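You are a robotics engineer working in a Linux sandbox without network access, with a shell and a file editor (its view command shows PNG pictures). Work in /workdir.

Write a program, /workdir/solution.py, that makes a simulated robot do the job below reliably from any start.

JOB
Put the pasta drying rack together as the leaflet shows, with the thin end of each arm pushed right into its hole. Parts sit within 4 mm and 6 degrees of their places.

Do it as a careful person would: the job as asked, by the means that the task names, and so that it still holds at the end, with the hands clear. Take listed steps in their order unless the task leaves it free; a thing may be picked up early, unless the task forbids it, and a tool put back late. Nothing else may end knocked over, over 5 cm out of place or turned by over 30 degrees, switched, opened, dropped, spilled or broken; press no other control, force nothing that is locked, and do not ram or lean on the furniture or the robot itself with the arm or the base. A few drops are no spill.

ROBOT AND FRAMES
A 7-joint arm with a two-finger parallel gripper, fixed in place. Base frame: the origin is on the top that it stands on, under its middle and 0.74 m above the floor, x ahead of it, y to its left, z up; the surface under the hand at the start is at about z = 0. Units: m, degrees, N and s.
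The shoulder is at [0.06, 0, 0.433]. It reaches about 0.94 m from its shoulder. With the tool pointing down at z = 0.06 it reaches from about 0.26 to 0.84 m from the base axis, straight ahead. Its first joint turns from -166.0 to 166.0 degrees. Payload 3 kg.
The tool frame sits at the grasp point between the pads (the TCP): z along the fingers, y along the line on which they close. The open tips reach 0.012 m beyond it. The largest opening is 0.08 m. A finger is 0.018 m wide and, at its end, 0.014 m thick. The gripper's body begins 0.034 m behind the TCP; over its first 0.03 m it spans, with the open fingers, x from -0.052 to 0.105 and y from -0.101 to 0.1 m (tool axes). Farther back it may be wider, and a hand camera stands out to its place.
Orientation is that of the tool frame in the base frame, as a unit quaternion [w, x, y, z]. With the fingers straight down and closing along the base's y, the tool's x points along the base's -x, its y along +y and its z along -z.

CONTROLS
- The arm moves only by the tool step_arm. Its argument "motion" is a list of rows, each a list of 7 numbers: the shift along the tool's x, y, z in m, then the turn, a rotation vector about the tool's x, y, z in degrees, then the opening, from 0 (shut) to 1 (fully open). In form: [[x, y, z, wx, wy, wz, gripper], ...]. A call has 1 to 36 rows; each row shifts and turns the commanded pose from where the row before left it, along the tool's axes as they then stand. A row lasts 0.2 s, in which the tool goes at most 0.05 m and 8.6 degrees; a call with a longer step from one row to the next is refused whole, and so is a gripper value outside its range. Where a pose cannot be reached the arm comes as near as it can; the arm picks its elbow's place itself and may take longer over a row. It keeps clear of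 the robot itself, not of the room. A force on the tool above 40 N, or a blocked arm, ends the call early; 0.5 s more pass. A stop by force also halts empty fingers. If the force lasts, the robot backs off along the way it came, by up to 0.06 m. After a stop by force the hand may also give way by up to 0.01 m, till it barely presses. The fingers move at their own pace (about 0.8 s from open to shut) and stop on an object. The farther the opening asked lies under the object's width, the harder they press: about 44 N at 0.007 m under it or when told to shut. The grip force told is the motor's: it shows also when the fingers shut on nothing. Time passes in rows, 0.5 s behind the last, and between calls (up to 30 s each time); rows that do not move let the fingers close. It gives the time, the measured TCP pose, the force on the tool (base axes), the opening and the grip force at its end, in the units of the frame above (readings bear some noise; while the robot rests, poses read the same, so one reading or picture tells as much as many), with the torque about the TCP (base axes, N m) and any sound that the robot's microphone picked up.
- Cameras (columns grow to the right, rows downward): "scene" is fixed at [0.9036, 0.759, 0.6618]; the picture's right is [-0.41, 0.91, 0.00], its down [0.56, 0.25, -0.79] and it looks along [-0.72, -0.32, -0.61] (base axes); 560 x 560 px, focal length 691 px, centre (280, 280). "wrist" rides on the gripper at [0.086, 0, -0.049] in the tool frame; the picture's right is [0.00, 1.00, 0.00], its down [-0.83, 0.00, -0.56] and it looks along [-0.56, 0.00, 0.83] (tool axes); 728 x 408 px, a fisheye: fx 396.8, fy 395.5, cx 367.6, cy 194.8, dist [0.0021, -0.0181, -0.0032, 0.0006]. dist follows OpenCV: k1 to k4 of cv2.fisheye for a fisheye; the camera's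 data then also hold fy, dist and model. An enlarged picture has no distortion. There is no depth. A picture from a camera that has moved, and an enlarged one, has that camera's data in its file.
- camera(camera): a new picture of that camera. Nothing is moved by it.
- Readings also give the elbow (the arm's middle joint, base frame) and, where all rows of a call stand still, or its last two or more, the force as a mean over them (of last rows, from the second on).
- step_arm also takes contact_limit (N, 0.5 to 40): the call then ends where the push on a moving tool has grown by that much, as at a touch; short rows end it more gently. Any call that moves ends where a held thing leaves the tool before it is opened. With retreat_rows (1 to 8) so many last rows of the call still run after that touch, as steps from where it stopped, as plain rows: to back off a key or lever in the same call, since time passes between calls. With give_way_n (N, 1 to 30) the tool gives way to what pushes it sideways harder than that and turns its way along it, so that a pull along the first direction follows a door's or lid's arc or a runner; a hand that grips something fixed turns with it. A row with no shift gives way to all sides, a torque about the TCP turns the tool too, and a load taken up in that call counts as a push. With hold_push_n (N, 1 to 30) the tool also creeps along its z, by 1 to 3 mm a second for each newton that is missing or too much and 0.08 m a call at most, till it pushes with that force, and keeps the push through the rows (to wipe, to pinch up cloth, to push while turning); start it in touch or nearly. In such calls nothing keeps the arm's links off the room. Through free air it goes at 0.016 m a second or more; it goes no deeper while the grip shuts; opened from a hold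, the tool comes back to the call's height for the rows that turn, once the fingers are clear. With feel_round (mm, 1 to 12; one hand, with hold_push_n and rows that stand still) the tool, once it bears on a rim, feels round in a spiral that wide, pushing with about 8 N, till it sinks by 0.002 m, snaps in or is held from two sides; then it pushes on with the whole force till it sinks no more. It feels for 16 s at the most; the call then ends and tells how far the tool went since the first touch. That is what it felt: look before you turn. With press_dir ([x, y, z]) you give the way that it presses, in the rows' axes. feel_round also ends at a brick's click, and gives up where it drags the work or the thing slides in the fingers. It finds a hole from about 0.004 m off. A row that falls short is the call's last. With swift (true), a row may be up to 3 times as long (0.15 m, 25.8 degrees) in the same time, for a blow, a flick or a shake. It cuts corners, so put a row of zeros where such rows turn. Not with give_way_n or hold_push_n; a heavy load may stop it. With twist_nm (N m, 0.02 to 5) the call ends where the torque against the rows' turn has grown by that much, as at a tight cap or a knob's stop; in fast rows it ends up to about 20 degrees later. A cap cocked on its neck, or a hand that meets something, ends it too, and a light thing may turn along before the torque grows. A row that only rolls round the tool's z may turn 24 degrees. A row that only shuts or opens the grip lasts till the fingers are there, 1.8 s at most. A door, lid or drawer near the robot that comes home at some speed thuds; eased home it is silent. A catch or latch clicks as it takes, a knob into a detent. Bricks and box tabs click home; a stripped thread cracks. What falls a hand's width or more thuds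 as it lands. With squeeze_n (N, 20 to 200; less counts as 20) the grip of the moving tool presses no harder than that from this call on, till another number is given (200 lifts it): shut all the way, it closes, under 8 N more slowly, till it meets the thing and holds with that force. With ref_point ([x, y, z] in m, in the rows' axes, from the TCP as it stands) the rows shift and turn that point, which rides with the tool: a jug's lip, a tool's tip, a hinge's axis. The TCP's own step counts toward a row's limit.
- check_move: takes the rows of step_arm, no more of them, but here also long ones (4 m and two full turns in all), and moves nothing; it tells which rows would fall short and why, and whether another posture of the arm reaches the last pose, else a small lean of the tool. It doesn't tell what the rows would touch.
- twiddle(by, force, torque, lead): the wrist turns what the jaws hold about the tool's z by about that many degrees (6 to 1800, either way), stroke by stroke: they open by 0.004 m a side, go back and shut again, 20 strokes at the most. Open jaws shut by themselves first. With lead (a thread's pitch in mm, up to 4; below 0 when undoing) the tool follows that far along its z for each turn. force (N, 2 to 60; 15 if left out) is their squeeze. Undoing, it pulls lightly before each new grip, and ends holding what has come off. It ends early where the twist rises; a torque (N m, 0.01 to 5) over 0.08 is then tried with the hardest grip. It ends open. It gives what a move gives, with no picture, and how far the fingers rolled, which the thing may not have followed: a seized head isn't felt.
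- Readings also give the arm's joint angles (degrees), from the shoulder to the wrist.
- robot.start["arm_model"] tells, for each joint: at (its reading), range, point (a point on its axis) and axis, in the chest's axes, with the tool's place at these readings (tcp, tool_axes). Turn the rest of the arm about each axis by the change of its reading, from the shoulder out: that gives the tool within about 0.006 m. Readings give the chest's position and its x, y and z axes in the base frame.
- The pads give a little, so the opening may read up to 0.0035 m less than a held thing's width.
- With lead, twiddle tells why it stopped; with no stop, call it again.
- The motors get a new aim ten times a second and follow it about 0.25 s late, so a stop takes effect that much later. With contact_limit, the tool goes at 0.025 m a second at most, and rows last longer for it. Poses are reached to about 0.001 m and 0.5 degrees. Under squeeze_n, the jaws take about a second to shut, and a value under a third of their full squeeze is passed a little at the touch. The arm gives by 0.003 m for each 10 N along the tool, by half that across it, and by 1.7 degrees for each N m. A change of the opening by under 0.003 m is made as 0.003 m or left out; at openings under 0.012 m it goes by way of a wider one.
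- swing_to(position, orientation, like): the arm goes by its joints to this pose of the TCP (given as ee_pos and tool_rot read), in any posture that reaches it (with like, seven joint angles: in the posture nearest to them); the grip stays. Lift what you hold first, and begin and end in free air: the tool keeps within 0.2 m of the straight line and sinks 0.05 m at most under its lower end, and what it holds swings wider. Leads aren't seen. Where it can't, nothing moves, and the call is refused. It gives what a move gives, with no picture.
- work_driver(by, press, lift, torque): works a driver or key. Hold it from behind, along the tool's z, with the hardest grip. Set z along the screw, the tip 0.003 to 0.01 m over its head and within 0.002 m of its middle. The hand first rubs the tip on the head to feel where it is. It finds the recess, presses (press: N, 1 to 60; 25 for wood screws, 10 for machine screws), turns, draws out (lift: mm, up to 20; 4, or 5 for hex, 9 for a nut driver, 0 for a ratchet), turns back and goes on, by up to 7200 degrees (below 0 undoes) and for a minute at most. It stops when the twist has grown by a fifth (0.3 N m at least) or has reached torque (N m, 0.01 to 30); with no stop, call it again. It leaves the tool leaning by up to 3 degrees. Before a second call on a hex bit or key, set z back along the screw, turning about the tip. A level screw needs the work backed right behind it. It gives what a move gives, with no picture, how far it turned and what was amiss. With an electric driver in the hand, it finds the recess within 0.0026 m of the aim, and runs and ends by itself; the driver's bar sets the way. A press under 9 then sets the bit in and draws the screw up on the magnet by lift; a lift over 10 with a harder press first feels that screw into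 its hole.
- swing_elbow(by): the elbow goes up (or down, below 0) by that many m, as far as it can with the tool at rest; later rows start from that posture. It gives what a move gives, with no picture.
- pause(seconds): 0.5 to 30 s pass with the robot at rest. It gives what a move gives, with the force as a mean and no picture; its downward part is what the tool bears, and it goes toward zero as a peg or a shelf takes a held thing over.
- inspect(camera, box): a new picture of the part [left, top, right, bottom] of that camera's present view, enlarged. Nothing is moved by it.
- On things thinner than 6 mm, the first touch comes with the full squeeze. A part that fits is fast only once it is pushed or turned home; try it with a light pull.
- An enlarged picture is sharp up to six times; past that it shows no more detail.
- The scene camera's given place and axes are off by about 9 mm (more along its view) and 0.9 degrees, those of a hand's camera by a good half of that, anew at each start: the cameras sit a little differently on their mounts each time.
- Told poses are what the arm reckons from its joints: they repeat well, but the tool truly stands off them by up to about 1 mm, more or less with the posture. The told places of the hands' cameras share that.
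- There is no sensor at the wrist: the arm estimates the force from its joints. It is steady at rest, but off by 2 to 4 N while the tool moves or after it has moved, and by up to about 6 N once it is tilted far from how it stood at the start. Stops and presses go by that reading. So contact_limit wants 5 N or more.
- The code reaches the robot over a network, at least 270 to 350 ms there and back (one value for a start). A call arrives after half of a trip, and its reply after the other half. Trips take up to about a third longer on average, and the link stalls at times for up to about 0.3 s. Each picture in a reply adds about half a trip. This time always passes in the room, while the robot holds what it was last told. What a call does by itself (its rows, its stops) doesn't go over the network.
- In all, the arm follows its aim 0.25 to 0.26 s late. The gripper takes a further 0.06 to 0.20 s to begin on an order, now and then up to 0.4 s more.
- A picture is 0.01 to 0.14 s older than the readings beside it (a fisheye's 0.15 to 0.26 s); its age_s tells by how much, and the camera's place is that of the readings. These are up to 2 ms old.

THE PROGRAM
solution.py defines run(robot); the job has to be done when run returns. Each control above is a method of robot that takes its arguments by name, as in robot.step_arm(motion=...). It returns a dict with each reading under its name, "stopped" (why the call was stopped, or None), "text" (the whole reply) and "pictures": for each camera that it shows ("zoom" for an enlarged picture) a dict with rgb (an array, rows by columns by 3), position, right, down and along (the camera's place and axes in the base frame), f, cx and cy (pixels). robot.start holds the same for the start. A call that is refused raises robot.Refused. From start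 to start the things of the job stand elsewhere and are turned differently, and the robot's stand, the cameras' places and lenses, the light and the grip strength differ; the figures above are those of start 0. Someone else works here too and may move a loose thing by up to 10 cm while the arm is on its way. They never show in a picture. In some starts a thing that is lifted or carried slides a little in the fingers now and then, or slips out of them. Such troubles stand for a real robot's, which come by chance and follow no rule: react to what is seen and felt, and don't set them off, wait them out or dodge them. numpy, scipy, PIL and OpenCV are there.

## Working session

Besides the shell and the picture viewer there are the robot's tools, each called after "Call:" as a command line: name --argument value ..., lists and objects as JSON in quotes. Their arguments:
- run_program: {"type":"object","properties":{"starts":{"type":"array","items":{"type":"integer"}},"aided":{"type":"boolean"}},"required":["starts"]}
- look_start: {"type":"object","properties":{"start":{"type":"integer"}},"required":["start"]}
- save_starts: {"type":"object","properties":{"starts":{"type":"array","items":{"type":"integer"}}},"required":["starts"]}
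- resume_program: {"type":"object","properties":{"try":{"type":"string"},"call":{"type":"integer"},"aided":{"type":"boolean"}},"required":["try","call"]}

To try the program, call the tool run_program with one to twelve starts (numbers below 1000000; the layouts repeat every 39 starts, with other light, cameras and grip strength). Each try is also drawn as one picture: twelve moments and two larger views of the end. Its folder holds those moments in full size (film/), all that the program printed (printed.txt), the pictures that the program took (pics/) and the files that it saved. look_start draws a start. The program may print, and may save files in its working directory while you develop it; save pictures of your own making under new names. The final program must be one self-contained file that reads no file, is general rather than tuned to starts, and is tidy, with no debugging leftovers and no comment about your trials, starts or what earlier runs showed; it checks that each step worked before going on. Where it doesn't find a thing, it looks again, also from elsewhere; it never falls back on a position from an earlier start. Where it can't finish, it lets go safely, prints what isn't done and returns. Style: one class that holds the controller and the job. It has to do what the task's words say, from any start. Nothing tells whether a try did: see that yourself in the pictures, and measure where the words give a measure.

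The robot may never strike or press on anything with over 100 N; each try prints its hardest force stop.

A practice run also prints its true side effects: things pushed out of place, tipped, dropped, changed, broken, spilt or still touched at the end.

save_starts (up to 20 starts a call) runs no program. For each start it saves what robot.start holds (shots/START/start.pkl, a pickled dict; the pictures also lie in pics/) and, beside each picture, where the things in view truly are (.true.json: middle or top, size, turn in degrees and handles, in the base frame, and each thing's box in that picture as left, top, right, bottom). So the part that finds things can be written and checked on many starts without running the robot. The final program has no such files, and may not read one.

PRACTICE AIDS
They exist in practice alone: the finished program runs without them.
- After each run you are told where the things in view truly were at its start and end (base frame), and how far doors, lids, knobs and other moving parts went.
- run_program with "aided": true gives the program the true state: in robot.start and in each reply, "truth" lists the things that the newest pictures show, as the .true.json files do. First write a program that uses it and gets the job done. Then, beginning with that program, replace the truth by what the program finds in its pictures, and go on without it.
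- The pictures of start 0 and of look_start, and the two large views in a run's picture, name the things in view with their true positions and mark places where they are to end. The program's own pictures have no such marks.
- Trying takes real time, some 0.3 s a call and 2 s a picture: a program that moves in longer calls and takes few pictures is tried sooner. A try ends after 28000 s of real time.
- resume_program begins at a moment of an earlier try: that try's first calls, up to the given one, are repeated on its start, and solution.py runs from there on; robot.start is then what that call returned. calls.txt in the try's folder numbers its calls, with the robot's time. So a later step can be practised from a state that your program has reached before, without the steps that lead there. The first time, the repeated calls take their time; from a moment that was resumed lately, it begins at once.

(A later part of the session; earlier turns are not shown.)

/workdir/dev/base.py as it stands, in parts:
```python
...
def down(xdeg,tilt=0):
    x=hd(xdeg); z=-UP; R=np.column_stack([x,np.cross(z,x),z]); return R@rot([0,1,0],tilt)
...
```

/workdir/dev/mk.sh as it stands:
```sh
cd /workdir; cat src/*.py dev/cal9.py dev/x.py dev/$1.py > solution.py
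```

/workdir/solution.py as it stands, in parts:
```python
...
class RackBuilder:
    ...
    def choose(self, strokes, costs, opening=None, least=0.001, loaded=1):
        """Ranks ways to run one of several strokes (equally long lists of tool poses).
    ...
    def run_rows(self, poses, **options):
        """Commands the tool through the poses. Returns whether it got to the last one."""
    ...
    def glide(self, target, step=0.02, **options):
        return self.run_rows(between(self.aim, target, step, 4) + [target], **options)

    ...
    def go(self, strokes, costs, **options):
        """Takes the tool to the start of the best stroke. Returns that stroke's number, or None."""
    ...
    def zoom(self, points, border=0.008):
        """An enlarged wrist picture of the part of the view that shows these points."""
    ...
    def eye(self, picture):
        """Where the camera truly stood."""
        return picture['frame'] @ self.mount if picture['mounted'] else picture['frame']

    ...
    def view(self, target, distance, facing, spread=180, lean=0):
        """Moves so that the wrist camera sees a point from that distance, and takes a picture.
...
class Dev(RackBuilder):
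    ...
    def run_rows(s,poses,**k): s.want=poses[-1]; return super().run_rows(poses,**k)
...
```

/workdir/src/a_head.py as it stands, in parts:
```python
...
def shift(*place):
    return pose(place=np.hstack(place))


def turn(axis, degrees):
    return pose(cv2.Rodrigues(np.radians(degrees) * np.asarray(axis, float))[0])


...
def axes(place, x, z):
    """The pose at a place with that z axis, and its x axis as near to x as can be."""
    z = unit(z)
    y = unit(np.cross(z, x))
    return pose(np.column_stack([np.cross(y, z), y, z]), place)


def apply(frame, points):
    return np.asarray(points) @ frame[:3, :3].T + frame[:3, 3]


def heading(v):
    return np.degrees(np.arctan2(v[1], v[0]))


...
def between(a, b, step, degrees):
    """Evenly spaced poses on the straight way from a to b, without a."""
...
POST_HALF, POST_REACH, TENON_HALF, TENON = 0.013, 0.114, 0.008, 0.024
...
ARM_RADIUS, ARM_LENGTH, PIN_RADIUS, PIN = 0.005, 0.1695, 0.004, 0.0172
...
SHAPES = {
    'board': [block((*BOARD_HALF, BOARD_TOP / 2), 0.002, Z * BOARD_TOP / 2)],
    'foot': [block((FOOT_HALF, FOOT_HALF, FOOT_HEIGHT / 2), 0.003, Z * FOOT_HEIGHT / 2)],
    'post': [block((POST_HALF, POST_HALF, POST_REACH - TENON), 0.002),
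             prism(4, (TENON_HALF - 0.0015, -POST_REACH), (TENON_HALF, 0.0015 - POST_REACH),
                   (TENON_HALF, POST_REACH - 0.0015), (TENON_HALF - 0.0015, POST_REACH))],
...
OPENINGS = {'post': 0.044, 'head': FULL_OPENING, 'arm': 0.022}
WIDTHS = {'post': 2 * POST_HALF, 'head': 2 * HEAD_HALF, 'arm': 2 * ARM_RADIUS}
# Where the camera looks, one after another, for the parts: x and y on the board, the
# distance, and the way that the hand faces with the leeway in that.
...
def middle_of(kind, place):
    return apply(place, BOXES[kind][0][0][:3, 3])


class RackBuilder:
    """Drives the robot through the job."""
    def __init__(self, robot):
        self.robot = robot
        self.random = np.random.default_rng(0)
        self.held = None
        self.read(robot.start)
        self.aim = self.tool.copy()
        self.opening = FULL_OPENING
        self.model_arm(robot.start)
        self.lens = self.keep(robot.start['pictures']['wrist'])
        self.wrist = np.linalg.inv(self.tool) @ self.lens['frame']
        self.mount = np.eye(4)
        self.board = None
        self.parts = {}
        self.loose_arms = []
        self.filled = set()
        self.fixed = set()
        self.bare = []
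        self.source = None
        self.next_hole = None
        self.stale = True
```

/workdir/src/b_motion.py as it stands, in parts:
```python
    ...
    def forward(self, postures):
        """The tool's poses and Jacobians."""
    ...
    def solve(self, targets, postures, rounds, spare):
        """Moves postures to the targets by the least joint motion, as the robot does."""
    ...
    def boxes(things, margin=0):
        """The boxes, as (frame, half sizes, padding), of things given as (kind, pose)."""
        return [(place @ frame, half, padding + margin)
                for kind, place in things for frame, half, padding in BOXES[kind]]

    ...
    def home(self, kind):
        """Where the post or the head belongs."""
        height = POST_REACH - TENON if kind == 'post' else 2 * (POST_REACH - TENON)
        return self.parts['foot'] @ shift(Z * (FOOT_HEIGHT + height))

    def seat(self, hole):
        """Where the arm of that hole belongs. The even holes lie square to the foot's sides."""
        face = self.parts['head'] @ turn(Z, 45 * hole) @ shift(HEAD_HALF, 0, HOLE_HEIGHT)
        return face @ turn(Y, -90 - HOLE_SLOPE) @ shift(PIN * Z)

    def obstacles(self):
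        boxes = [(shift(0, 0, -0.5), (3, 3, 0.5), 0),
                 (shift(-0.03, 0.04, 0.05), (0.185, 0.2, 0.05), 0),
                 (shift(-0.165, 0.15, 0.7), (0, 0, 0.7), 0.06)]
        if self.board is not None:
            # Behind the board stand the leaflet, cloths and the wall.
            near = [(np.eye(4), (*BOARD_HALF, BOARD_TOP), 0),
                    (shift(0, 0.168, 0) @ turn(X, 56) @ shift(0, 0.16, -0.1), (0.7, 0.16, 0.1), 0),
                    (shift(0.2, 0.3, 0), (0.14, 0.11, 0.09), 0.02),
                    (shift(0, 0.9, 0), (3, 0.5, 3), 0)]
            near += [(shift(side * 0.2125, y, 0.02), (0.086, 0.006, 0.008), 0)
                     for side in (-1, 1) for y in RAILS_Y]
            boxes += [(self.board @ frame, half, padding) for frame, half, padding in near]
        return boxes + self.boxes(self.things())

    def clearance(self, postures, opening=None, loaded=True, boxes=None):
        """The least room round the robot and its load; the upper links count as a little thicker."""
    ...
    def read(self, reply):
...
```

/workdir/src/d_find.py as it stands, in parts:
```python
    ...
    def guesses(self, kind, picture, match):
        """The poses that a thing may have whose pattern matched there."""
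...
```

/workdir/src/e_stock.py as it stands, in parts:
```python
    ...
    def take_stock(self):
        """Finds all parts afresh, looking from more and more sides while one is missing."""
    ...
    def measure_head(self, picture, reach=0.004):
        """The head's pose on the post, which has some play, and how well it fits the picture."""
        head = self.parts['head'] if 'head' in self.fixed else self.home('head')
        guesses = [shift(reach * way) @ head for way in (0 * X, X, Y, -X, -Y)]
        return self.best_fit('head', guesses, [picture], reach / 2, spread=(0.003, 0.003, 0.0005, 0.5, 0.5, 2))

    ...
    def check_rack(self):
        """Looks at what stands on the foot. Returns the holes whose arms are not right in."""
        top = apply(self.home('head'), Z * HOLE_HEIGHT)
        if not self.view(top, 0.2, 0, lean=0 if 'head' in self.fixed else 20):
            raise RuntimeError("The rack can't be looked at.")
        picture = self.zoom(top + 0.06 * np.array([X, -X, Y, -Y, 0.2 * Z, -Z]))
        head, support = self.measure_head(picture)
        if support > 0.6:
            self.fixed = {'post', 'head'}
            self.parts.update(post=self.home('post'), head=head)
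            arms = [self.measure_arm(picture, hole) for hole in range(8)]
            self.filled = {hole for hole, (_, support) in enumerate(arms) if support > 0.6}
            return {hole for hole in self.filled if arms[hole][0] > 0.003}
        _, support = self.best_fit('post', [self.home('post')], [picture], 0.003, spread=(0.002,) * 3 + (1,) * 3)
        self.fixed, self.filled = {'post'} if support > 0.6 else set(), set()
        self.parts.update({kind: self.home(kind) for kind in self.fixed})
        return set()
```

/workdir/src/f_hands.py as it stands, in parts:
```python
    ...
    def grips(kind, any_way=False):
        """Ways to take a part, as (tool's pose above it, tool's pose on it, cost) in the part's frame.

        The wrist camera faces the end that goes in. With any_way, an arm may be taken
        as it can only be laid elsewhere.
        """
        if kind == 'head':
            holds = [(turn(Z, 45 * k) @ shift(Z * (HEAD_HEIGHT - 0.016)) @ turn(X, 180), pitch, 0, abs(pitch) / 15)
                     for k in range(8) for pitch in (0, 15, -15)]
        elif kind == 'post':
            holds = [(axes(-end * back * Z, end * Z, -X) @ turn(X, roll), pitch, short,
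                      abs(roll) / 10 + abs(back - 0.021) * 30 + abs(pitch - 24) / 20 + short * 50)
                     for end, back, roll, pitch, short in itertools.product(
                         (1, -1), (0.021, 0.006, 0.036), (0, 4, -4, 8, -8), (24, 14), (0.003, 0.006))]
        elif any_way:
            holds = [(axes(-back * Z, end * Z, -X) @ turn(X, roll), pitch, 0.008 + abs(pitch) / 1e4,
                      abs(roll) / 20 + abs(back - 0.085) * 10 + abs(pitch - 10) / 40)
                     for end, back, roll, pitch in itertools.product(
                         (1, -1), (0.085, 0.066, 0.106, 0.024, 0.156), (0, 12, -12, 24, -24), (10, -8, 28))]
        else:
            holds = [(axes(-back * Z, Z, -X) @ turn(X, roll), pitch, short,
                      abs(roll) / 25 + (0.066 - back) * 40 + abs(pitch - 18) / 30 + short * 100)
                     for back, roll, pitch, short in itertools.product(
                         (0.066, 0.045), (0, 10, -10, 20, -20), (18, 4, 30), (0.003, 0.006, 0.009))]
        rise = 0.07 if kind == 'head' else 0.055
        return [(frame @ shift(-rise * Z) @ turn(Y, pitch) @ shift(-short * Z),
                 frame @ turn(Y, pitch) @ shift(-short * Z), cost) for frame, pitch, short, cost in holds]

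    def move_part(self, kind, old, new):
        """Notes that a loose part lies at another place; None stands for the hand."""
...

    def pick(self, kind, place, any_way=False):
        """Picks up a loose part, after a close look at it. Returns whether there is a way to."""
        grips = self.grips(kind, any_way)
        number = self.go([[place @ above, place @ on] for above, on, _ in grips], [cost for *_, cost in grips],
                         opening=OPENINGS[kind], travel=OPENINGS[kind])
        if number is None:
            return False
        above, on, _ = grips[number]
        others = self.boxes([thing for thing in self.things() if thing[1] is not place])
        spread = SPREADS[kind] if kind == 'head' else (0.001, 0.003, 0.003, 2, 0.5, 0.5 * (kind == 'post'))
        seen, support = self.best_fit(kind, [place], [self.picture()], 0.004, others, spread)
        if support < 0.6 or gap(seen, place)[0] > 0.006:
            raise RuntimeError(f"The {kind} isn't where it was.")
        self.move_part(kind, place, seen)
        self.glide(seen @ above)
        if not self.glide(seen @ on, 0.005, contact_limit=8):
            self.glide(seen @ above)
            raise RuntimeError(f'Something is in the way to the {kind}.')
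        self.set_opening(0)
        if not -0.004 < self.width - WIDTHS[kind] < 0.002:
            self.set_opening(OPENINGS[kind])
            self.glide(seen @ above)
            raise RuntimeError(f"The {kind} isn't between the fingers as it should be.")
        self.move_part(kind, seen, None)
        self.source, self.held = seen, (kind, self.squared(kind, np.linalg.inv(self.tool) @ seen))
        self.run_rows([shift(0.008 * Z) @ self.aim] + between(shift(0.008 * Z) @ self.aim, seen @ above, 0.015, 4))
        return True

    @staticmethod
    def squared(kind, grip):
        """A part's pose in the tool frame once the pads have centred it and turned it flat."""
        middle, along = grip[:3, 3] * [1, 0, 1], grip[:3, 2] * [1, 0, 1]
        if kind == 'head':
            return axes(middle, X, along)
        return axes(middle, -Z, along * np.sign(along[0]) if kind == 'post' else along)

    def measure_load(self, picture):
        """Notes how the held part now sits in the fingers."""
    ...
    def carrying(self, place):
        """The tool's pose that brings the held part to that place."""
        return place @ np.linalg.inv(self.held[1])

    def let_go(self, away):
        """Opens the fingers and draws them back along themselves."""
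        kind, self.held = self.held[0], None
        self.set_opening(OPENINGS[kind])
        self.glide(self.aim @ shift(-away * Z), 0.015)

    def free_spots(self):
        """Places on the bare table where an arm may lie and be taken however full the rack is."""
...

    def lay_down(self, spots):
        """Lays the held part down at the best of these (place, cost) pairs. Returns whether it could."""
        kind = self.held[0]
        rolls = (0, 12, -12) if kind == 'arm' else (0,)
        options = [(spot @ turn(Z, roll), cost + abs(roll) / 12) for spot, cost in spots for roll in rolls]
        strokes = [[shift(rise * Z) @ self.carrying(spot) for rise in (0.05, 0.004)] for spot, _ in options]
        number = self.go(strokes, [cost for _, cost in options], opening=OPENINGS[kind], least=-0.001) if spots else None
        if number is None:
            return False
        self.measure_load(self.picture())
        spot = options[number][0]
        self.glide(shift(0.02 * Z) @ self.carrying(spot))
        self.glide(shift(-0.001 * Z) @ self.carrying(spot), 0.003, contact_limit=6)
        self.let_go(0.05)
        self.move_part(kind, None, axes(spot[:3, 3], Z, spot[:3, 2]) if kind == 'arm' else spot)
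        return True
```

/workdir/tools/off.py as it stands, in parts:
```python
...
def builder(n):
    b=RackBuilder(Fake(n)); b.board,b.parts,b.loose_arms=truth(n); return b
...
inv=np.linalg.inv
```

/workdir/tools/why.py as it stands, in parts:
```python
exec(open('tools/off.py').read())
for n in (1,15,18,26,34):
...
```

```bash
cd /workdir; cat > tools/why2.py <<'E'
exec(open('tools/off.py').read())
for n,gi in ((25,0),(24,0),(0,0)):
    b=builder(n); b.parts['post']=b.home('post'); b.parts['head']=b.home('head'); b.loose_arms=[]
    a,o,c=b.grips('arm')[gi*3]
    b.held=('arm',b.squared('arm',inv(o)))
    print(n, 'limits',np.degrees(b.limits).T if n==25 else '')
    for h in range(8):
        rel=(heading(-b.seat(h)[:3,2])-heading(b.parts['foot'][:3,3])+180)%360-180
        if abs(rel)<140: continue
        b.filled={k for k in range(8) if k!=h and (h%2 or k%2==0)}
        S=np.array([b.carrying(shift(rise * Z) @ b.seat(h) @ shift(Z * (depth - PIN))) for depth, rise in ((0.042, 0.03), (-0.01, 0.03), (-0.007, 0), (0.007, 0), (PIN + 0.003, 0))])
        print(' hole',h,round(rel),'tcp',S[-1][:3,3],'z',S[-1][:3,2])
        seeds=b.seeds(S[0]); q,good=b.solve(np.repeat(S[:1],len(seeds),0),seeds,25,0.12)
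        for q0,g in zip(q,good):
            if not g: print('     x',np.degrees(q0).round()); continue
            p=q0[None]; out=[]
            for k in range(5):
                p,g=b.solve(S[k:k+1],p,6,0.07)
                st=np.linalg.svd(b.forward(p)[1],compute_uv=False)[0,-1]
                out.append('%d %.0f %.2f'%(g[0],b.clearance(p,0.022,k<3)[0]*1e3,st))
            print('     ',np.degrees(q0).round(),np.degrees(p[0]).round(),out)
E
python tools/why2.py | cut -c1-220
```

```text
25 limits [[-164.  -99. -164.    6. -164.  -33. -209.]
 [ 164.   99.  164.  174.  164.  179.  119.]]
 hole 0 -143 tcp [0.256 0.277 0.267] z [-0.005  0.276 -0.961]
     x [ 39. -25.  22. 167.  41.  26. 112.]
     x [  89.  -30.  -45.  167.  -25.   22. -202.]
      [ 19. -30.  43. 167.  56.  34. 103.] [ 18. -26.  44. 169.  62.  29.  96.] ['1 -7 0.12', '0 -20 0.12', '0 -17 0.11', '0 -15 0.11', '1 -11 0.11']
     x [  87.  -29.  -42.  167.  -22.   22. -202.]
     x [ 41. -24.  20. 167.  40.  26. 112.]
     x [  89.  -30.  -45.  167.  -26.   23. -202.]
     x [-120.   26.  157.  167.   12.   21.  112.]
     x [ -88.   31.  131.  167.  -31.   24. -198.]
     x [ 43. -24.  17. 167.  38.  25. 112.]
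     x [ 103.  -39.  -63.  167.  -49.   30. -186.]
     x [ 32. -26.  29. 167.  47.  29. 109.]
 hole 7 172 tcp [0.202 0.299 0.267] z [ 0.191  0.198 -0.961]
     x [  61.  -27.    3.  167.  -11.   18. -153.]
     x [  4. -72.  77. 166.  82.  61. 112.]
     x [  33.  -31.   44.  167.   38.   22. -185.]
     x [  2. -79.  79. 166.  85.  68. 112.]
     x [  89.  -29.  -34.  167.  -48.   25. -128.]
     x [  7. -60.  74. 166.  76.  50. 112.]
     x [  18.  -41.   62.  167.   60.   32. -200.]
     x [  2. -81.  79. 166.  86.  71. 112.]
     x [ 157.   92.  -99.  167.   91.   84. -202.]
     x [ 157.   92. -100.  167.   91.   85.  112.]
     x [  2. -80.  79. 166.  85.  69. 112.]
24 limits 
 hole 0 -155 tcp [0.434 0.15  0.267] z [ 0.184  0.205 -0.961]
     x [  59.  -15.  -40.  160.   -6.   17. -202.]
     x [-25. -17.  52. 157.  48.  26. 112.]
     x [  50.  -14.  -30.  160.    2.   17. -202.]
     x [-33. -21.  61. 156.  54.  29. 112.]
      [  61.  -16.  -43.  160.   -8.   17. -202.] [  65.  -14.  -49.  164.   -8.   11. -205.] ['1 13 0.09', '1 -28 0.12', '1 -17 0.08', '1 -5 0.07', '1 6 0.06']
     x [-13. -14.  40. 158.  41.  23. 112.]
      [-110.   18.  126.  160.  -20.   18. -194.] [-108.   16.  121.  164.  -21.   12. -196.] ['1 13 0.09', '1 -28 0.11', '1 -19 0.08', '1 -8 0.07', '1 3 0.07']
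      [-40. -26.  68. 155.  61.  34. 110.] [-40. -21.  69. 159.  64.  27. 105.] ['1 13 0.10', '1 -2 0.12', '1 6 0.10', '1 28 0.09', '1 34 0.09']
      [  81.  -25.  -68.  158.  -38.   22. -181.] [  81.  -21.  -72.  162.  -40.   15. -182.] ['1 13 0.09', '1 -29 0.11', '1 -19 0.09', '1 -6 0.08', '1 4 0.07']
     x [ -3. -13.  29. 159.  35.  21. 112.]
     x [-20. -16.  48. 157.  45.  25. 112.]
 hole 7 160 tcp [0.41  0.202 0.267] z [ 0.275  0.014 -0.961]
      [  27.  -12.    1.  160.  -21.   19. -136.] [  23.   -9.    5.  163.  -27.   13. -130.] ['1 12 0.14', '1 -28 0.13', '1 -20 0.09', '1 -9 0.09', '1 1 0.10']
      [  -7.  -15.   40.  160.    5.   18. -155.] [ -11.  -13.   46.  164.    5.   11. -152.] ['1 13 0.09', '1 -9 0.12', '1 -3 0.08', '1 5 0.07', '1 12 0.06']
      [  64.  -14.  -39.  158.  -40.   23. -122.] [  62.  -11.  -38.  161.  -46.   18. -116.] ['1 10 0.14', '1 -32 0.14', '1 -22 0.13', '1 -10 0.14', '1 0 0.13']
      [ -30.  -25.   69.  158.   39.   23. -178.] [ -30.  -22.   73.  162.   41.   16. -177.] ['1 8 0.09', '1 -56 0.11', '1 -17 0.09', '1 1 0.08', '1 17 0.08']
     x [ 157.   20. -120.  159.   26.   20. -169.]
     x [-45. -68.  83. 153.  80.  59. 112.]
0 limits 
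 hole 0 165 tcp [0.197 0.458 0.267] z [ 0.177  0.211 -0.961]
      [  73.   -0.   -1.  146.  -18.   20. -142.] [  72.    1.   -0.  150.  -24.   15. -136.] ['1 13 0.17', '1 19 0.15', '1 6 0.11', '1 49 0.12', '1 35 0.13']
     x [ 83.  -0. -11. 146. -17.  20. 112.]
      [  35.   -0.   36.  146.  -17.   20. -143.] [  29.    2.   42.  150.  -28.   15. -133.] ['1 13 0.08', '1 19 0.08', '1 6 0.05', '1 49 0.05', '1 35 0.06']
     x [ 42.  -0.  30. 146. -16.  20. 112.]
      [ 111.   -0.  -39.  146.  -18.   20. -142.] [ 113.    2.  -41.  150.  -20.   14. -139.] ['1 13 0.10', '1 19 0.12', '1 6 0.09', '1 49 0.09', '1 35 0.08']
     x [134.   0. -62. 146. -17.  20. 112.]
      [ -14.   -6.   87.  147.   -3.   19. -153.] [ -30.   -5.  105.  151.   -7.   13. -148.] ['1 13 0.02', '1 11 0.07', '1 6 0.03', '1 44 0.02', '1 35 0.02']
     x [-15. -75.  87. 140.  85.  66. 112.]
      [ 157.   -2.  -86.  146.  -23.   20. -139.] [ 149.    5.  -75.  151.   -8.   13. -147.] ['1 13 0.01', '1 19 0.09', '1 6 0.04', '1 49 0.01', '1 35 0.02']
     x [157.  78. -94. 140.  86.  70. 112.]
     x [ 15.  -1.  57. 147. -15.  20. 112.]
 hole 1 -150 tcp [0.253 0.441 0.267] z [-0.024  0.275 -0.961]
     x [  58.    0.   10.  146.   20.   21. -202.]
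     x [ 64.   0.   4. 146.  20.  21. 112.]
     x [  17.    0.   51.  146.   20.   21. -202.]
     x [ 27.   0.  41. 146.  20.  21. 112.]
     x [  96.    0.  -29.  146.   20.   21. -202.]
     x [102.   0. -34. 145.  21.  21. 112.]
      [ -24.   13.   88.  146.  -12.   20. -202.] [ -17.   12.   79.  150.  -11.   15. -205.] ['1 13 0.04', '1 19 0.07', '0 6 0.04', '0 27 0.04', '1 24 0.04']
      [-24. -19.  93. 142.  53.  32. 112.] [-37.  -9. 106. 147.  45.  21. 115.] ['1 -19 0.07', '1 -15 0.08', '1 6 0.04', '1 27 0.02', '1 24 0.04']
      [ 156.  -13.  -92.  146.  -12.   20. -202.] [ 160.  -12. -101.  150.  -12.   15. -204.] ['1 13 0.04', '1 19 0.07', '0 6 0.04', '0 27 0.04', '0 20 0.04']
     x [156.  19. -87. 142.  53.  32. 112.]
     x [ 59.   0.   8. 146.  20.  21. 112.]
```

```bash
cd /workdir; python - <<'E'
import re
def sub(f,a,b):
    s=open(f).read(); assert s.count(a)==1,(f,a,s.count(a)); open(f,'w').write(s.replace(a,b))
sub('src/b_motion.py','''                    (shift(0, 0.168, 0) @ turn(X, 56) @ shift(0, 0.16, -0.1), (0.7, 0.16, 0.1), 0),
                    (shift(0.2, 0.3, 0), (0.14, 0.11, 0.09), 0.02),
''','''                    (shift(-0.27, 0.168, 0) @ turn(X, 56) @ shift(0, 0.16, -0.1), (0.3, 0.16, 0.1), 0),
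                    (shift(0.17, 0.3, 0), (0.16, 0.1, 0.03), 0.02),
                    (shift(0.17, 0.3, 0), (0.1, 0.04, 0.08), 0.035),
''')
sub('src/f_hands.py','for k in range(8) for pitch in (0, 15, -15)]','for k in range(8) for pitch in (0, 12, -12, 24, -24)]')
sub('src/f_hands.py','(0.066, 0.045), (0, 10, -10, 20, -20), (18, 4, 30), (0.003, 0.006, 0.009))]','(0.066, 0.045), (0, 10, -10, 20, -20), (18, 4, 30, -10), (0.003, 0.006, 0.009))]')
E
python tools/sch.py $(seq 0 19) > out/s0.txt & python tools/sch.py $(seq 20 38) > out/s1.txt; wait; cat out/s0.txt out/s1.txt
```

```text
0 post 1.5(0.8) [0.5] head 0.1(0.0) [0.1 0.1]  0>2 1>6 5>0 6>4 2>1 3>5 4>3*(1.5) 7>7*(2.3) | ins 99.0 5s
1 post 1.5(0.8) [0.5] head 0.2(0.0) [0.1 0.1]  0>2 4>6 5>4 6>0 1>7 2>3 3>1 7>5*(1.8) | ins 1.6 5s
2 post 1.6(0.8) [0.5] head 0.5(0.0) [0.1 0.1]  0>2 6>6 4>4 5>0 1>1 2>5 3>3 7>7*(2.5) | ins 2.7 4s
3 post 1.5(0.8) [0.4] head 0.1(0.0) [0.  0.1]  5>2 6>6 0>4 4>0 1>1 2>5 3>3 7>7*(5.0) | ins 2.9 4s
4 post 1.9(0.3) [0.3] head 0.1(0.0) [0.1 0. ]  0>6 5>2 1>4 2>0 6>1 7>5 3>3*(2.0) 4>7*(1.0) | ins 1.7 3s
5 post 1.5(0.8) [0.4] head 0.2(0.0) [0. 0.]  5>2 0>6 6>4 7>0 1>1 2>5*(1.9) 3>3*(3.0) 4>7*(1.3) | ins 2.7 5s
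6 post 1.5(0.8) [0.5] head 0.1(0.0) [0.1 0. ]  0>2 1>6 5>4 4>0 3>1 2>5 6>3*(1.4) 7>7*(2.5) | ins 1.9 5s
7 post 1.6(0.8) [0.4] head 0.2(0.0) [0.1 0.1]  7>2 4>6 5>4 6>0 0>1 2>5 1>7 3>3 | ins 1.2 4s
8 post 1.5(0.8) [0.4] head 0.1(0.0) [0.1 0.1]  0>2 1>6 5>4 6>0 2>1*(1.5) 3>5*(2.1) 4>3*(1.2) 7>7*(1.4) | ins 2.3 5s
9 post 1.6(0.8) [0.4] head 0.3(0.0) [0.1 0.1]  0>2 6>6 4>4 5>0 1>1 2>5 3>7 7>3*(2.7) | ins 2.9 4s
10 post 1.4(0.8) [0.6] head 0.2(0.0) [0.1 0.1]  4>6 6>2 5>0 2>4 0>7 1>3 3>1 7>5*(5.0) | ins 1.5 3s
11 post 1.8(0.8) [0.4] head 0.1(0.0) [0.1 0.1]  0>2 1>6 4>4 5>0 2>1*(1.6) 3>5*(3.4) 6>7 7>3 | ins 1.5 3s
12 post 1.4(0.8) [0.5] head 0.2(0.0) [0.1 0. ]  0>2 1>6 4>4 5>0 2>1 3>5 6>3*(2.2) 7>7*(4.7) | ins 99.0 4s
13 post 1.5(0.3) [0.2] head 0.1(0.0) [0. 0.]  0>2 1>6 5>4 6>0 2>1*(1.5) 3>5*(2.1) 4>3*(1.2) 7>7*(1.6) | ins 1.8 5s
14 post 2.3(0.8) [0.4] head 0.1(0.0) [0.1 0.1]  0>2 1>6 4>4 5>0 7>1 6>5 2>3*(1.8) 3>7*(3.9) | ins 2.2 3s
15 post 1.5(0.8) [0.3] head 0.2(0.0) [0.1 0. ]  0>2 4>6 6>4 5>0 1>1*(1.4) 7>5 2>3*(2.0) 3>7*(1.9) | ins 99.0 4s
16 post 1.5(0.8) [0.4] head 0.1(0.0) [0.1 0.1]  0>2 6>6 5>4 7>0 1>1 2>5 3>3 4>7*(1.3) | ins 2.6 5s
17 post 1.5(0.8) [0.4] head 0.2(0.0) [0.1 0.1]  0>2 6>6 4>4 5>0 1>7 2>3 3>1 7>5*(3.9) | ins 2.5 3s
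18 post 2.1(0.3) [0.3] head 0.1(0.0) [0.1 0.1]  1>4 0>0 4>6 5>2 7>1 2>5*(1.3) 3>3*(2.3) 6>7 | ins 1.7 4s
19 post 1.6(0.8) [0.5] head 0.2(0.0) [0.  0.1]  4>2 0>6 5>4 6>0 1>1 2>5 3>3 7>7*(2.0) | ins 2.5 4s
20 post 1.9(0.3) [0.3] head 0.1(0.0) [0.1 0.1]  1>2 2>6 5>4 4>0 0>1*(1.1) 7>5 6>3 3>7*(2.1) | ins 2.4 5s
21 post 1.6(0.8) [0.3] head 0.1(0.0) [0.1 0.1]  0>2 5>6 1>4 6>0 2>1 3>5 4>3*(1.3) 7>7*(1.5) | ins 1.7 6s
22 post 1.6(0.8) [0.5] head 0.1(0.0) [0.  0.1]  0>2 4>6 5>4 6>0 1>1 2>5 3>3 7>7*(1.6) | ins 1.7 5s
23 post 1.5(0.8) [0.4] head 0.2(0.0) [0.1 0.1]  6>2 5>6 4>0 0>4 1>1 2>5 3>3 7>7*(5.0) | ins 2.8 4s
24 post 1.7(0.3) [0.4] head 0.1(0.0) [0.1 0.1]  7>2 0>6 4>4 5>0 1>3 6>7 2>1 3>5 | ins 99.0 3s
25 post 1.6(0.8) [0.4] head 0.1(0.0) [0.1 0.1]  2>2 0>6 4>4 5>0 1>1 3>5 6>7 7>3 | ins 99.0 3s
26 post 1.6(0.8) [0.3] head 0.1(0.0) [0. 0.]  0>2 1>6 5>0 6>4 2>1*(1.5) 3>5*(2.2) 4>3*(1.3) 7>7*(1.7) | ins 2.9 6s
27 post 1.4(0.3) [0.4] head 1.2(0.8) [0.1 0.1]  0>2 6>6 5>4 4>0 1>1 2>5 3>7 7>3*(1.5) | ins 2.1 4s
28 post 1.9(0.8) [0.4] head 0.2(0.0) [0.1 0.1]  0>2 1>6 5>4 4>0 2>1*(1.8) 3>5*(4.8) 6>7 7>3 | ins 1.4 4s
29 post 1.5(0.8) [0.5] head 0.2(0.0) [0.1 0. ]  4>2 0>6 5>4 6>0 2>1 7>5*(1.9) 1>3 3>7 | ins 3.0 6s
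30 post 1.5(0.8) [0.5] head 0.3(0.0) [0.  0.1]  4>6 7>2 6>0 5>4 0>1 3>5 1>3 2>7 | ins 1.6 3s
31 post 1.5(0.3) [0.2] head 0.1(0.0) [0.  0.1]  6>2 0>6 7>4 5>0 1>1 2>5 3>3 4>7*(1.2) | ins 2.4 3s
32 post 1.5(0.8) [0.5] head 0.2(0.0) [0.1 0.1]  0>2 5>6 4>4 6>0 1>1 2>5 3>3 7>7*(2.7) | ins 3.1 4s
33 post 1.8(0.3) [0.4] head 0.2(0.0) [0.  0.1]  2>2 1>6 4>4 5>0 6>1 7>5 0>3*(1.1) 3>7*(2.1) | ins 2.5 3s
34 post 1.5(0.8) [0.5] head 1.9(0.8) [0.1 0.1]  5>0 7>4 6>2 4>6 0>1*(NONE) 1>5 2>3 3>7 | ins 2.2 4s
35 post 1.4(0.8) [0.5] head 0.7(0.0) [0.1 0.1]  0>2 5>6 4>4 6>0 2>1 1>5 3>3 7>7*(2.3) | ins 1.6 4s
36 post 1.4(0.8) [0.4] head 0.2(0.0) [0. 0.]  4>2 5>6 6>0 7>4 0>3 1>7 2>1 3>5*(1.6) | ins 2.6 4s
37 post 2.0(0.8) [0.4] head 0.1(0.0) [0.1 0.1]  1>2 0>6 4>4 5>0 2>1*(1.7) 3>5*(4.6) 6>7 7>3 | ins 1.6 3s
38 post 1.5(0.8) [0.4] head 0.1(0.0) [0.  0.1]  4>2 0>6 5>4 6>0 1>1 2>5 3>3 7>7*(1.6) | ins 1.8 4s
```

```bash
cd /workdir; cat > src/g_job.py <<'E'

    # ---- The post and the head ----

    def press_on(self, seat):
        """Lowers the held part onto its seat. Returns whether it came to bear there, and else lifts it off."""
        target = self.carrying(seat)
        self.glide(shift(0.034 * Z) @ target, 0.01)
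        self.glide(shift(-0.012 * Z) @ target, 0.002, contact_limit=9)
        height = self.tool[2, 3] - target[2, 3]
        home = -0.009 < height < 0.008
        if home:
            self.glide(shift(Z * (self.tool[2, 3] - self.aim[2, 3])) @ self.aim, 0.002)
        else:
            self.glide(shift(0.06 * Z) @ target, 0.01)
        return home

    def over_seat(self, seats):
        """Carries the held part over the handiest of several equal seats, and returns that."""
        strokes = [[shift(rise * Z) @ self.carrying(seat) for rise in (0.075, 0.035, 0)] for seat in seats]
        number = self.go(strokes, [0] * len(seats), opening=OPENINGS[self.held[0]])
        if number is None:
            raise RuntimeError(f"The {self.held[0]} can't be brought to its place.")
        return seats[number]

    def mount_post(self):
        """Step 2: the post goes into the foot."""
        foot = self.parts['foot']
        if self.view(middle_of('foot', foot), 0.28, 0):
            foot, support = self.best_fit('foot', [foot], [self.picture()], 0.003)
            if support < 0.6:
                raise RuntimeError("The foot isn't where it was.")
            self.parts['foot'] = foot
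        seat = self.over_seat([self.home('post') @ turn(Z, 90 * k) @ turn(X, 180) for k in range(4)])
        self.measure_load(self.zoom(apply(self.tool @ self.held[1], [-0.02 * Z, 0.07 * Z]), 0.02))
        if not self.press_on(seat):
            raise RuntimeError("The post didn't go into the foot.")
        self.let_go(0.06)
        self.parts['post'] = self.home('post')
        self.check_rack()
        if 'post' not in self.fixed:
            raise RuntimeError("The post doesn't stand in the foot.")

    def mount_head(self):
        """Step 3: the head goes onto the post. Its square socket fits one way in two."""
        for twist in (0, 45, 0, 45):
            seat = self.over_seat([self.home('head') @ turn(Z, 90 * k + twist) for k in range(4)])
            picture = self.picture()
            self.measure_load(picture)
            post, support = self.best_fit('post', [self.home('post')], [picture], 0.003,
                                          spread=(0.002, 0.002, 0.0005, 0.5, 0.5, 1))
            if support < 0.5:
                raise RuntimeError("The post isn't where it was.")
            lean = apply(post, Z * POST_REACH) - apply(self.home('post'), Z * POST_REACH)
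            if self.press_on(shift(lean * [1, 1, 0]) @ seat):
                break
        else:
            raise RuntimeError("The head didn't go onto the post.")
        self.let_go(0.05)
        self.parts['head'] = self.home('head')
        self.check_rack()
        if 'head' not in self.fixed:
            raise RuntimeError("The head doesn't sit on the post.")

    # ---- The arms ----

    @staticmethod
    def open_holes(filled):
        """Steps 4 and 5: the holes square to the foot's sides come before the diagonal ones."""
        return [hole for hole in range(0, 8, 2) if hole not in filled] or [h for h in range(8) if h not in filled]

    def follow_head(self, picture):
        """Measures where the head now leans to."""
        head, support = self.measure_head(picture)
        if support < 0.5:
            raise RuntimeError("The head isn't where it was.")
        self.parts['head'] = head

    def face_picture(self, hole):
        return self.zoom(apply(self.seat(hole), [(0, 0.024, -0.035), (0, -0.024, -0.035), (0.01, 0, 0.01)]), 0.003)

    def insertion(self, hole, roll, grip):
        """The tool's poses with an arm's tip over the head, drawn back, before the hole, just in and home."""
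        return [shift(rise * Z) @ self.seat(hole) @ shift(Z * (depth - PIN)) @ turn(Z, roll) @ np.linalg.inv(grip)
                for depth, rise in ((0.042, 0.03), (-0.01, 0.03), (-0.007, 0), (0.007, 0), (PIN + OVERDRIVE, 0))]

    def mount_arm(self):
        """The held arm goes into a hole."""
        options = list(itertools.product(self.open_holes(self.filled), ROLLS))
        number = self.go([self.insertion(hole, roll, self.held[1]) for hole, roll in options],
                         [abs(roll) / 25 + 10 * (hole != self.next_hole) for hole, roll in options],
                         opening=OPENINGS['arm'], loaded=3)
        if number is None:
            raise RuntimeError("The arm can't be brought to a hole.")
        hole, roll = options[number]
        picture = self.zoom(np.vstack([apply(self.parts['head'], SHAPES['head'][0]), self.tool[:3, 3]]), 0.006)
        self.measure_load(picture)
        self.follow_head(picture)
        _, back, before, just_in, _ = self.insertion(hole, roll, self.held[1])
        self.run_rows(between(self.aim, back, 0.015, 4) + between(back, before, 0.01, 4) + [before])
        try:
            self.glide(just_in, 0.002, contact_limit=7)
            self.follow_head(self.face_picture(hole))
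            if apply(np.linalg.inv(self.seat(hole)), (self.tool @ self.held[1])[:3, 3])[2] < 0.003 - PIN:
                raise RuntimeError("The arm didn't find its hole.")
        except RuntimeError:
            self.run_rows(between(self.aim, before, 0.004, 4) + between(before, back, 0.01, 4))
            raise
        self.push_home(hole)

    def push_home(self, hole):
        """Pushes the held arm right in, along the line that its hole should have, and lets go."""
        head, arm = self.parts['head'], self.tool @ self.held[1]
        twist = heading((np.linalg.inv(head) @ self.home('head'))[:3, 0])
        seat = head @ turn(Z, np.clip(twist, -2.5, 2.5)) @ np.linalg.inv(head) @ self.seat(hole) @ shift(OVERDRIVE * Z)
        self.glide(self.carrying(axes(seat[:3, 3], arm[:3, 0], seat[:3, 2])), 0.002, contact_limit=7)
        self.let_go(0.035)
        self.filled.add(hole)
        picture = self.face_picture(hole)
        self.follow_head(picture)
        out, support = self.measure_arm(picture, hole)
        if support < 0.6:
            raise RuntimeError("The arm didn't stay in its hole.")
        self.standing_out[hole] = out

    def push_again(self, hole):
        """Takes hold of an arm that stands out of its hole and pushes it home."""
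        arm = self.seat(hole) @ shift(-self.standing_out.pop(hole) * Z)
        self.filled.remove(hole)
        self.move_part('arm', None, arm)
        if not self.take_hold('arm', arm, self.grips('arm')):
            raise RuntimeError("An arm that stands out can't be reached.")
        self.push_home(hole)

    def hole_costs(self, holes, grips):
        """For each hole, how awkward it is to put an arm in with each of the grips."""
        held = [self.squared('arm', np.linalg.inv(on)) for _, on, _ in grips]
        _, samples, groups = np.unique([grip[0].round(2) for grip in held], True, True, axis=0)
        options = list(itertools.product(range(len(holes)), range(len(samples)), ROLLS))
        costs = np.full((len(holes), len(samples)), np.inf)
        filled, self.filled = self.filled, set()
        ranked = self.choose([self.insertion(holes[h], roll, held[samples[g]]) for h, g, roll in options],
                             [abs(roll) / 25 for *_, roll in options], OPENINGS['arm'])
        self.filled = filled
        for number, _, cost in ranked[::-1]:
            costs[options[number][:2]] = cost
        return dict(zip(holes, costs[:, groups]))

    def blockers(self, arm, grips):
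        """The ways to take a loose arm: their grips' numbers, their costs and which holes' arms would bar them."""
        strokes = np.array([[arm @ above, arm @ on] for above, on, _ in grips])
        ranked = self.choose(strokes, [cost for *_, cost in grips], OPENINGS['arm'], least=0.0015)
        if not ranked:
            return np.zeros(0, int), np.zeros(0), np.zeros((0, 8), bool)
        numbers, first, costs = map(np.array, zip(*ranked))
        postures = np.vstack([first, self.solve(strokes[numbers, 1], first, 6, 0.05)[0]])
        room = [self.clearance(postures, OPENINGS['arm'], boxes=self.boxes([('arm', self.seat(hole))]))
                for hole in range(8)]
        return numbers, costs, np.reshape(room, (8, 2, -1)).min(1).T < 0.014

    def schedule(self, grips, hole_costs):
        """Orders the loose arms and the holes so that the rack bars the way to as few arms as can be.

        Returns (arm, hole, whether the arm has first to be laid elsewhere) for each.
        """
        blockers = [self.blockers(arm, grips) for arm in self.loose_arms]

        @functools.cache
        def step_cost(arm, hole, filled):
            numbers, costs, barred = blockers[arm]
            costs = (costs + hole_costs[hole][numbers])[~barred[:, list(filled)].any(1)]
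            return costs.min(initial=RELAY_COST)

        @functools.cache
        def best(arms, filled):
            plans = []
            for arm, hole in itertools.product(arms, self.open_holes(filled)):
                cost, (rest_cost, rest) = step_cost(arm, hole, filled), best(arms - {arm}, filled | {hole})
                plans.append((cost + rest_cost, [(arm, hole, cost == RELAY_COST)] + rest))
            return min(plans, default=(0, []))

        plan = best(frozenset(range(len(blockers))), frozenset(self.filled))[1]
        return [(self.loose_arms[arm], hole, barred) for arm, hole, barred in plan]

    def fetch_arm(self):
        """Picks up the next arm, or first lays one elsewhere that couldn't be taken in its turn."""
        grips = self.grips('arm')
        hole_costs = self.hole_costs([hole for hole in range(8) if hole not in self.filled], grips)
        plan = self.schedule(grips, hole_costs)
        for arm, _, barred in plan:
            if barred and self.pick('arm', arm, self.grips('arm', any_way=True)):
                self.set_aside()
                return
        for arm, hole, barred in plan:
            self.next_hole = hole if hole in self.open_holes(self.filled) else plan[0][1]
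            fitting = [(above, on, cost + extra) for (above, on, cost), extra in zip(grips, hole_costs[self.next_hole])
                       if extra < np.inf]
            if not barred and fitting and self.pick('arm', arm, fitting):
                return
        raise RuntimeError('No loose arm can be taken.')

    # ---- The job ----

    def advance(self):
        """Does the next piece of the job. Returns whether the rack is complete."""
        if self.stale:
            self.take_stock()
        unseated = [hole for hole, out in self.standing_out.items() if out > 0.0025]
        if self.held and (self.misfits > 1 or not self.mountable()):
            self.set_aside()
        elif self.held:
            self.misfits += 1
            {'post': self.mount_post, 'head': self.mount_head, 'arm': self.mount_arm}[self.held[0]]()
        elif 'head' not in self.fixed:
            kind = 'head' if 'post' in self.fixed else 'post'
            if kind not in self.parts or not self.pick(kind, self.parts[kind], self.grips(kind)):
                raise RuntimeError(f"The {kind} can't be taken.")
        elif unseated:
            self.push_again(unseated[0])
        elif len(self.filled) < 8:
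            self.fetch_arm()
        else:
            self.check_rack()
            self.stale = len(self.filled) < 8
            return not self.stale and max(self.standing_out.values()) <= 0.0025
        return False

    def mountable(self):
        """Whether the held part is the one that is due, and held so that it can go in."""
        kind, grip = self.held
        if kind == 'arm':
            return 'head' in self.fixed and grip[0, 2] > 0.7 and 0.03 < np.linalg.norm(grip[:3, 3]) < 0.08
        return kind == 'post' or 'post' in self.fixed

    def give_up(self):
        """Lays down what is held, draws back and tells what is left to do."""
        try:
            if self.held:
                self.set_aside()
            if self.board is not None:
                self.view(self.board[:3, 3], 0.5, 0)
        except RuntimeError as setback:
            print(setback)
        if self.held:
            self.glide(shift(-self.aim[2, 3] * Z) @ self.aim, 0.005, contact_limit=6)
            self.let_go(0.05)
        left = [f'the {kind} is not in place' for kind in ('post', 'head') if kind not in self.fixed]
        seated = sum(out <= 0.0025 for out in self.standing_out.values())
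        print('Not done:', ', '.join(left + [f'{8 - seated} of the 8 arms are not seen right in their holes']) + '.')

    def build(self):
        """Works on till the rack is complete or many tries in a row have brought it no further."""
        furthest = tries = 0
        while tries < 24:
            try:
                if self.advance():
                    print('The rack is put together.')
                    return
                tries += 1
            except RuntimeError as setback:
                print(setback)
                self.stale = True
                tries += 3
            if len(self.fixed) + len(self.filled) > furthest:
                furthest, tries = len(self.fixed) + len(self.filled), 0
        self.give_up()


def run(robot):
    RackBuilder(robot).build()
E
python - <<'E'
def sub(f,a,b):
    s=open(f).read(); assert s.count(a)==1,(f,a,s.count(a)); open(f,'w').write(s.replace(a,b))
f='src/f_hands.py'
sub(f,'''    def pick(self, kind, place, any_way=False):
        """Picks up a loose part, after a close look at it. Returns whether there is a way to."""
        grips = self.grips(kind, any_way)
''','''    def take_hold(self, kind, place, grips):
        """Grips a loose part, after a close look at it. Returns whether there is a way to."""
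''')
sub(f,'''        self.source, self.held = seen, (kind, self.squared(kind, np.linalg.inv(self.tool) @ seen))
        self.run_rows([shift(0.008 * Z) @ self.aim] + between(shift(0.008 * Z) @ self.aim, seen @ above, 0.015, 4))
        return True
''','''        self.held = kind, self.squared(kind, np.linalg.inv(self.tool) @ seen)
        self.source, self.way_out, self.misfits = self.tool @ self.held[1], seen @ above, 0
        return True

    def pick(self, kind, place, grips):
        """Picks up a loose part. Returns whether there is a way to."""
        if not self.take_hold(kind, place, grips):
            return False
        lifted = shift(0.008 * Z) @ self.aim
        self.run_rows([lifted] + between(lifted, self.way_out, 0.015, 4))
        return True
''')
s=open(f).read(); i=s.index('    def lay_down(')
s=s[:i]+'''    def set_aside(self):
        """Lays the held part down: an arm on the bare table, anything else where it came from."""
        kind = self.held[0]
        if kind == 'arm':
            options = [(spot @ turn(Z, roll), cost + abs(roll) / 12)
                       for spot, cost in self.free_spots() for roll in (0, 12, -12)]
        options = (options if kind == 'arm' else []) + [(self.source, 20)]
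        strokes = [[shift(rise * Z) @ self.carrying(spot) for rise in (0.05, 0.004)] for spot, _ in options]
        number = self.go(strokes, [cost for _, cost in options], opening=OPENINGS[kind], least=-0.001)
        if number is None:
            raise RuntimeError(f'There is no room to lay the {kind} down.')
        self.measure_load(self.picture())
        spot = options[number][0]
        self.glide(shift(0.02 * Z) @ self.carrying(spot))
        self.glide(shift(-0.001 * Z) @ self.carrying(spot), 0.003, contact_limit=6)
        self.let_go(0.05)
        self.move_part(kind, None, axes(spot[:3, 3], Z, spot[:3, 2]) if kind != 'head' else axes(spot[:3, 3], spot[:3, 0], Z))
'''
open(f,'w').write(s)
f='src/e_stock.py'
sub(f,'"""Looks at what stands on the foot. Returns the holes whose arms are not right in."""','"""Looks at what stands on the foot."""')
sub(f,'''            self.filled = {hole for hole, (_, support) in enumerate(arms) if support > 0.6}
            return {hole for hole in self.filled if arms[hole][0] > 0.003}
''','''            self.standing_out = {hole: out for hole, (out, support) in enumerate(arms) if support > 0.6}
            self.filled = set(self.standing_out)
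            return
''')
sub(f,'''        self.fixed, self.filled = {'post'} if support > 0.6 else set(), set()
        self.parts.update({kind: self.home(kind) for kind in self.fixed})
        return set()
''','''        self.fixed, self.filled, self.standing_out = {'post'} if support > 0.6 else set(), set(), {}
        self.parts.update({kind: self.home(kind) for kind in self.fixed})
''')
f='src/a_head.py'
sub(f,'''        self.source = None
''','''        self.standing_out = {}
        self.source = self.way_out = None
        self.misfits = 0
''')
sub(f,'''# Where the camera looks, one''','''ROLLS = (0, 10, -10, 25, -25, 45, -45)  # of the hand about an arm that it puts in
OVERDRIVE = 0.003  # past an arm's seat; the post's play takes it up
RELAY_COST = 20
# Where the camera looks, one''')
E
cat > dev/x.py <<'E'

import pickle, time, traceback, io
np.set_printoptions(precision=2,suppress=True,linewidth=160)
inv=np.linalg.inv
def six(a,b):
    d=inv(a)@b; return np.r_[d[:3,3]*1e3,Rotation.from_matrix(d[:3,:3]).as_rotvec(degrees=True)]
class Wrap:
    def __init__(s,r,base=0): s.r=r; s.n=base; s.start=r.start; s.Refused=r.Refused
    def __getattr__(s,k):
        f=getattr(s.r,k)
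        def g(**a):
            s.n+=1
            try: return f(**a)
            except s.Refused as e: print('   REFUSED',k,str(e)[:200]); raise
        return g
class Dev(RackBuilder):
    def __init__(s,robot,state=None):
        s.log=[]; s.states={}; s.t=0; s.lines=[]
        if state is None: super().__init__(Wrap(robot)); s.first=robot.start['arm_model'],robot.start['chest position']
        else:
            s.__dict__.update(state); s.robot=Wrap(robot,state['ncall']); s.log=[]; s.states={}; s.lines=[]
    def say(s,*a): s.lines.append('[%d %.0fs p%d] '%(s.robot.n,s.t,len(s.log))+' '.join(str(x) for x in a))
    def keep(s,p):
        p=super().keep(p); q={k:v for k,v in p.items() if k not in('smooth','rgb')}; q['jpg']=cv2.imencode('.png',p['rgb'])[1]; q['call']=s.robot.n; q['mount']=getattr(s,'mount',np.eye(4)); s.log.append(q); return p
    def read(s,r):
        s.t=r['time']; snd=[l for l in r.get('text','').splitlines() if 'sound' in l or 'hear' in l]
        if r.get('stopped') or snd: s.say('   stop',(r.get('stopped') or '')[:70],'z %.1f'%(r['ee_pos'][2]*1e3),'F',r['ft_force'],'w',r['grip_width'],snd or '')
        return super().read(r)
    def best_fit(s,kind,guesses,pictures,reach,boxes=(),spread=None):
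        r=super().best_fit(kind,guesses,pictures,reach,boxes,spread)
        import sys; who=sys._getframe(1).f_code.co_name
        if who not in('spot','measure_arm'): s.say('   fit',who,kind,'%.2f'%r[1],six(guesses[0],r[0]).round(1))
        return r
    def measure_arm(s,p,h):
        r=super().measure_arm(p,h); s.say('   arm',h,'out %.1f sup %.2f'%(r[0]*1e3,r[1])); return r
    def schedule(s,*a):
        r=super().schedule(*a); s.say('   plan',*['%s>%d%s'%(apply(inv(s.board),middle_of('arm',x))[:2].round(2),h,'*'*int(b)) for x,h,b in r]); return r
    def snapshot(s):
        s.ncall=s.robot.n; s.states[s.ncall]=pickle.dumps({k:v for k,v in s.__dict__.items() if k not in('robot','log','states','lines')})
    def advance(s):
        s.snapshot()
        try: return super().advance()
        except RuntimeError as e: s.say('SETBACK',e); print('[%d]'%s.robot.n,end=' '); raise
    def save(s):
        s.snapshot(); pickle.dump(s.log,open('log.pkl','wb')); pickle.dump(s.states,open('states.pkl','wb')); open('trace.txt','w').write('\n'.join(s.lines)+'\n')
def traced(name):
    def f(s,*a,**k):
        s.say(name,*[x for x in a if isinstance(x,(str,int))]); t=time.process_time()
        r=getattr(RackBuilder,name)(s,*a,**k)
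        if name=='take_stock': s.say('   stock',list(s.parts),len(s.loose_arms),'fixed',s.fixed,s.filled,'mount',six(np.eye(4),s.mount).round(1))
        if name=='take_hold': s.say('   held',r,s.width,s.held and six(np.eye(4),s.held[1]).round(0))
        return r
    setattr(Dev,name,f)
for n in 'take_stock take_hold set_aside mount_post mount_head mount_arm push_home push_again check_rack give_up press_on'.split():
    if hasattr(RackBuilder,n): traced(n)
def resume(robot,run,call):
    import glob
    return Dev(robot,pickle.loads(pickle.load(open(glob.glob('/workdir/runs/%s/states.pkl'%run)[0],'rb'))[call]))
def drive(b,f=None):
    try: (f or b.build)()
    except Exception: print(traceback.format_exc()[-1200:])
    finally: b.save(); print('calls',b.robot.n,'time',b.t,'cpu %.0f'%time.process_time())
E
cat > dev/full.py <<'E'
def run(robot): drive(Dev(robot))
E
echo 'cd /workdir; cat src/*.py dev/x.py dev/$1.py > solution.py' > dev/mk.sh; sh dev/mk.sh full
cat > tools/sch.py <<'E'
exec(open('tools/off.py').read())
for n in map(int,sys.argv[1:]):
    b=builder(n); t=time.time()
    for kind in('post','head'): b.parts[kind]=b.home(kind); b.fixed.add(kind)
    G=b.grips('arm'); hc=b.hole_costs(list(range(8)),G); t1=time.time()-t
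    plan=b.schedule(G,hc); idx=lambda a:[i for i,x in enumerate(b.loose_arms) if x is a][0]
    s=''
    for a,h,bar in plan:
        s+=' %d>%d'%(idx(a),h)
        if bar:
            G=b.grips('arm',True); r=b.choose([[a@u,a@o] for u,o,_ in G],[c for *_,c in G],OPENINGS['arm']); s+='*(%s)'%('%.1f'%r[0][2] if r else 'NONE')
    print(n,s,'| ins %.1f'%max(v.min() for v in hc.values()),'%.0fs %.0fs'%(t1,time.time()-t),flush=True)
E
python tools/sch.py 0 12 15 24 25 34
```

```text
0  5>6 6>2 0>4 1>0 2>3 3>5 4>1*(1.5) 7>7*(2.3) | ins 0.4 2s 7s
12  0>6 1>2 5>4 4>0 6>3*(2.2) 2>7 3>1 7>5*(4.7) | ins 0.4 2s 7s
15  0>4 4>2 5>6 6>0 1>3*(1.4) 2>5*(2.0) 3>7*(1.9) 7>1 | ins 0.4 2s 7s
24  7>2 0>6 4>4 5>0 2>1 3>3 1>5 6>7 | ins 0.8 2s 5s
25  0>6 2>2 4>4 5>0 1>1 3>5 6>7 7>3 | ins 1.1 2s 4s
34  4>0 5>2 7>4 6>6 1>1 2>5 0>3*(NONE) 3>7 | ins 0.8 2s 5s
```

Call:
run_program --starts '[9]' --aided true

```text
start 9: the program ran to its end; ended at 538 s after 284 calls; force stops 0; side effects: none; picture: runs/017_start9/film.png
truly, at the start (base frame, m): rack foot middle [0.561, -0.217, 0.029], turned -45.0 degrees; rack post middle [0.55, 0.013, 0.025], turned 44.0 degrees; rack head middle [0.767, -0.214, 0.036], turned -48.0 degrees; rack arm middle [0.462, -0.112, 0.029], turned -135.0 degrees; rack arm middle [0.43, -0.08, 0.029], turned -135.0 degrees; rack arm middle [0.398, -0.048, 0.029], turned -135.0 degrees; rack arm middle [0.366, -0.017, 0.029], turned -135.0 degrees; rack arm middle [0.668, -0.316, 0.029], turned -135.0 degrees; rack arm middle [0.7, -0.348, 0.029], turned -135.0 degrees; rack arm middle [0.732, -0.379, 0.029], turned -135.0 degrees; rack arm middle [0.764, -0.411, 0.029], turned -135.0 degrees; drying rack board middle [0.597, -0.181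, 0.014], turned -45.0 degrees; drying rack leaflet middle [0.65, 0.162, 0.133], turned -47.0 degrees
truly, at the end (base frame, m): rack foot middle [0.561, -0.217, 0.029], turned -45.0 degrees; rack post middle [0.562, -0.217, 0.136], turned 45.0 degrees; rack head middle [0.561, -0.217, 0.25], turned -45.0 degrees; rack arm middle [0.462, -0.112, 0.029], turned -135.0 degrees; rack arm middle [0.43, -0.08, 0.029], turned -135.0 degrees; rack arm middle [0.398, -0.048, 0.029], turned -135.0 degrees; rack arm middle [0.366, -0.017, 0.029], turned -135.0 degrees; rack arm middle [0.668, -0.316, 0.029], turned -135.0 degrees; rack arm middle [0.488, -0.291, 0.258], turned -135.0 degrees; rack arm middle [0.635, -0.145, 0.257], turned 44.0 degrees; rack arm middle [0.324, -0.369, 0.005], turned -45.0 degrees; drying rack board middle [0.597, -0.181, 0.014], turned -45.0 degrees; drying rack leaflet middle [0.65, 0.162, 0.133], turned -47.0 degrees
[195] The head isn't where it was.
[238] The arm isn't where it was.
[251] The arm isn't where it was.
[267] The arm isn't where it was.
[283] The arm isn't where it was.
Not done: 8 of the 8 arms are not seen right in their holes.
calls 284 time 537.9 cpu 79
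```

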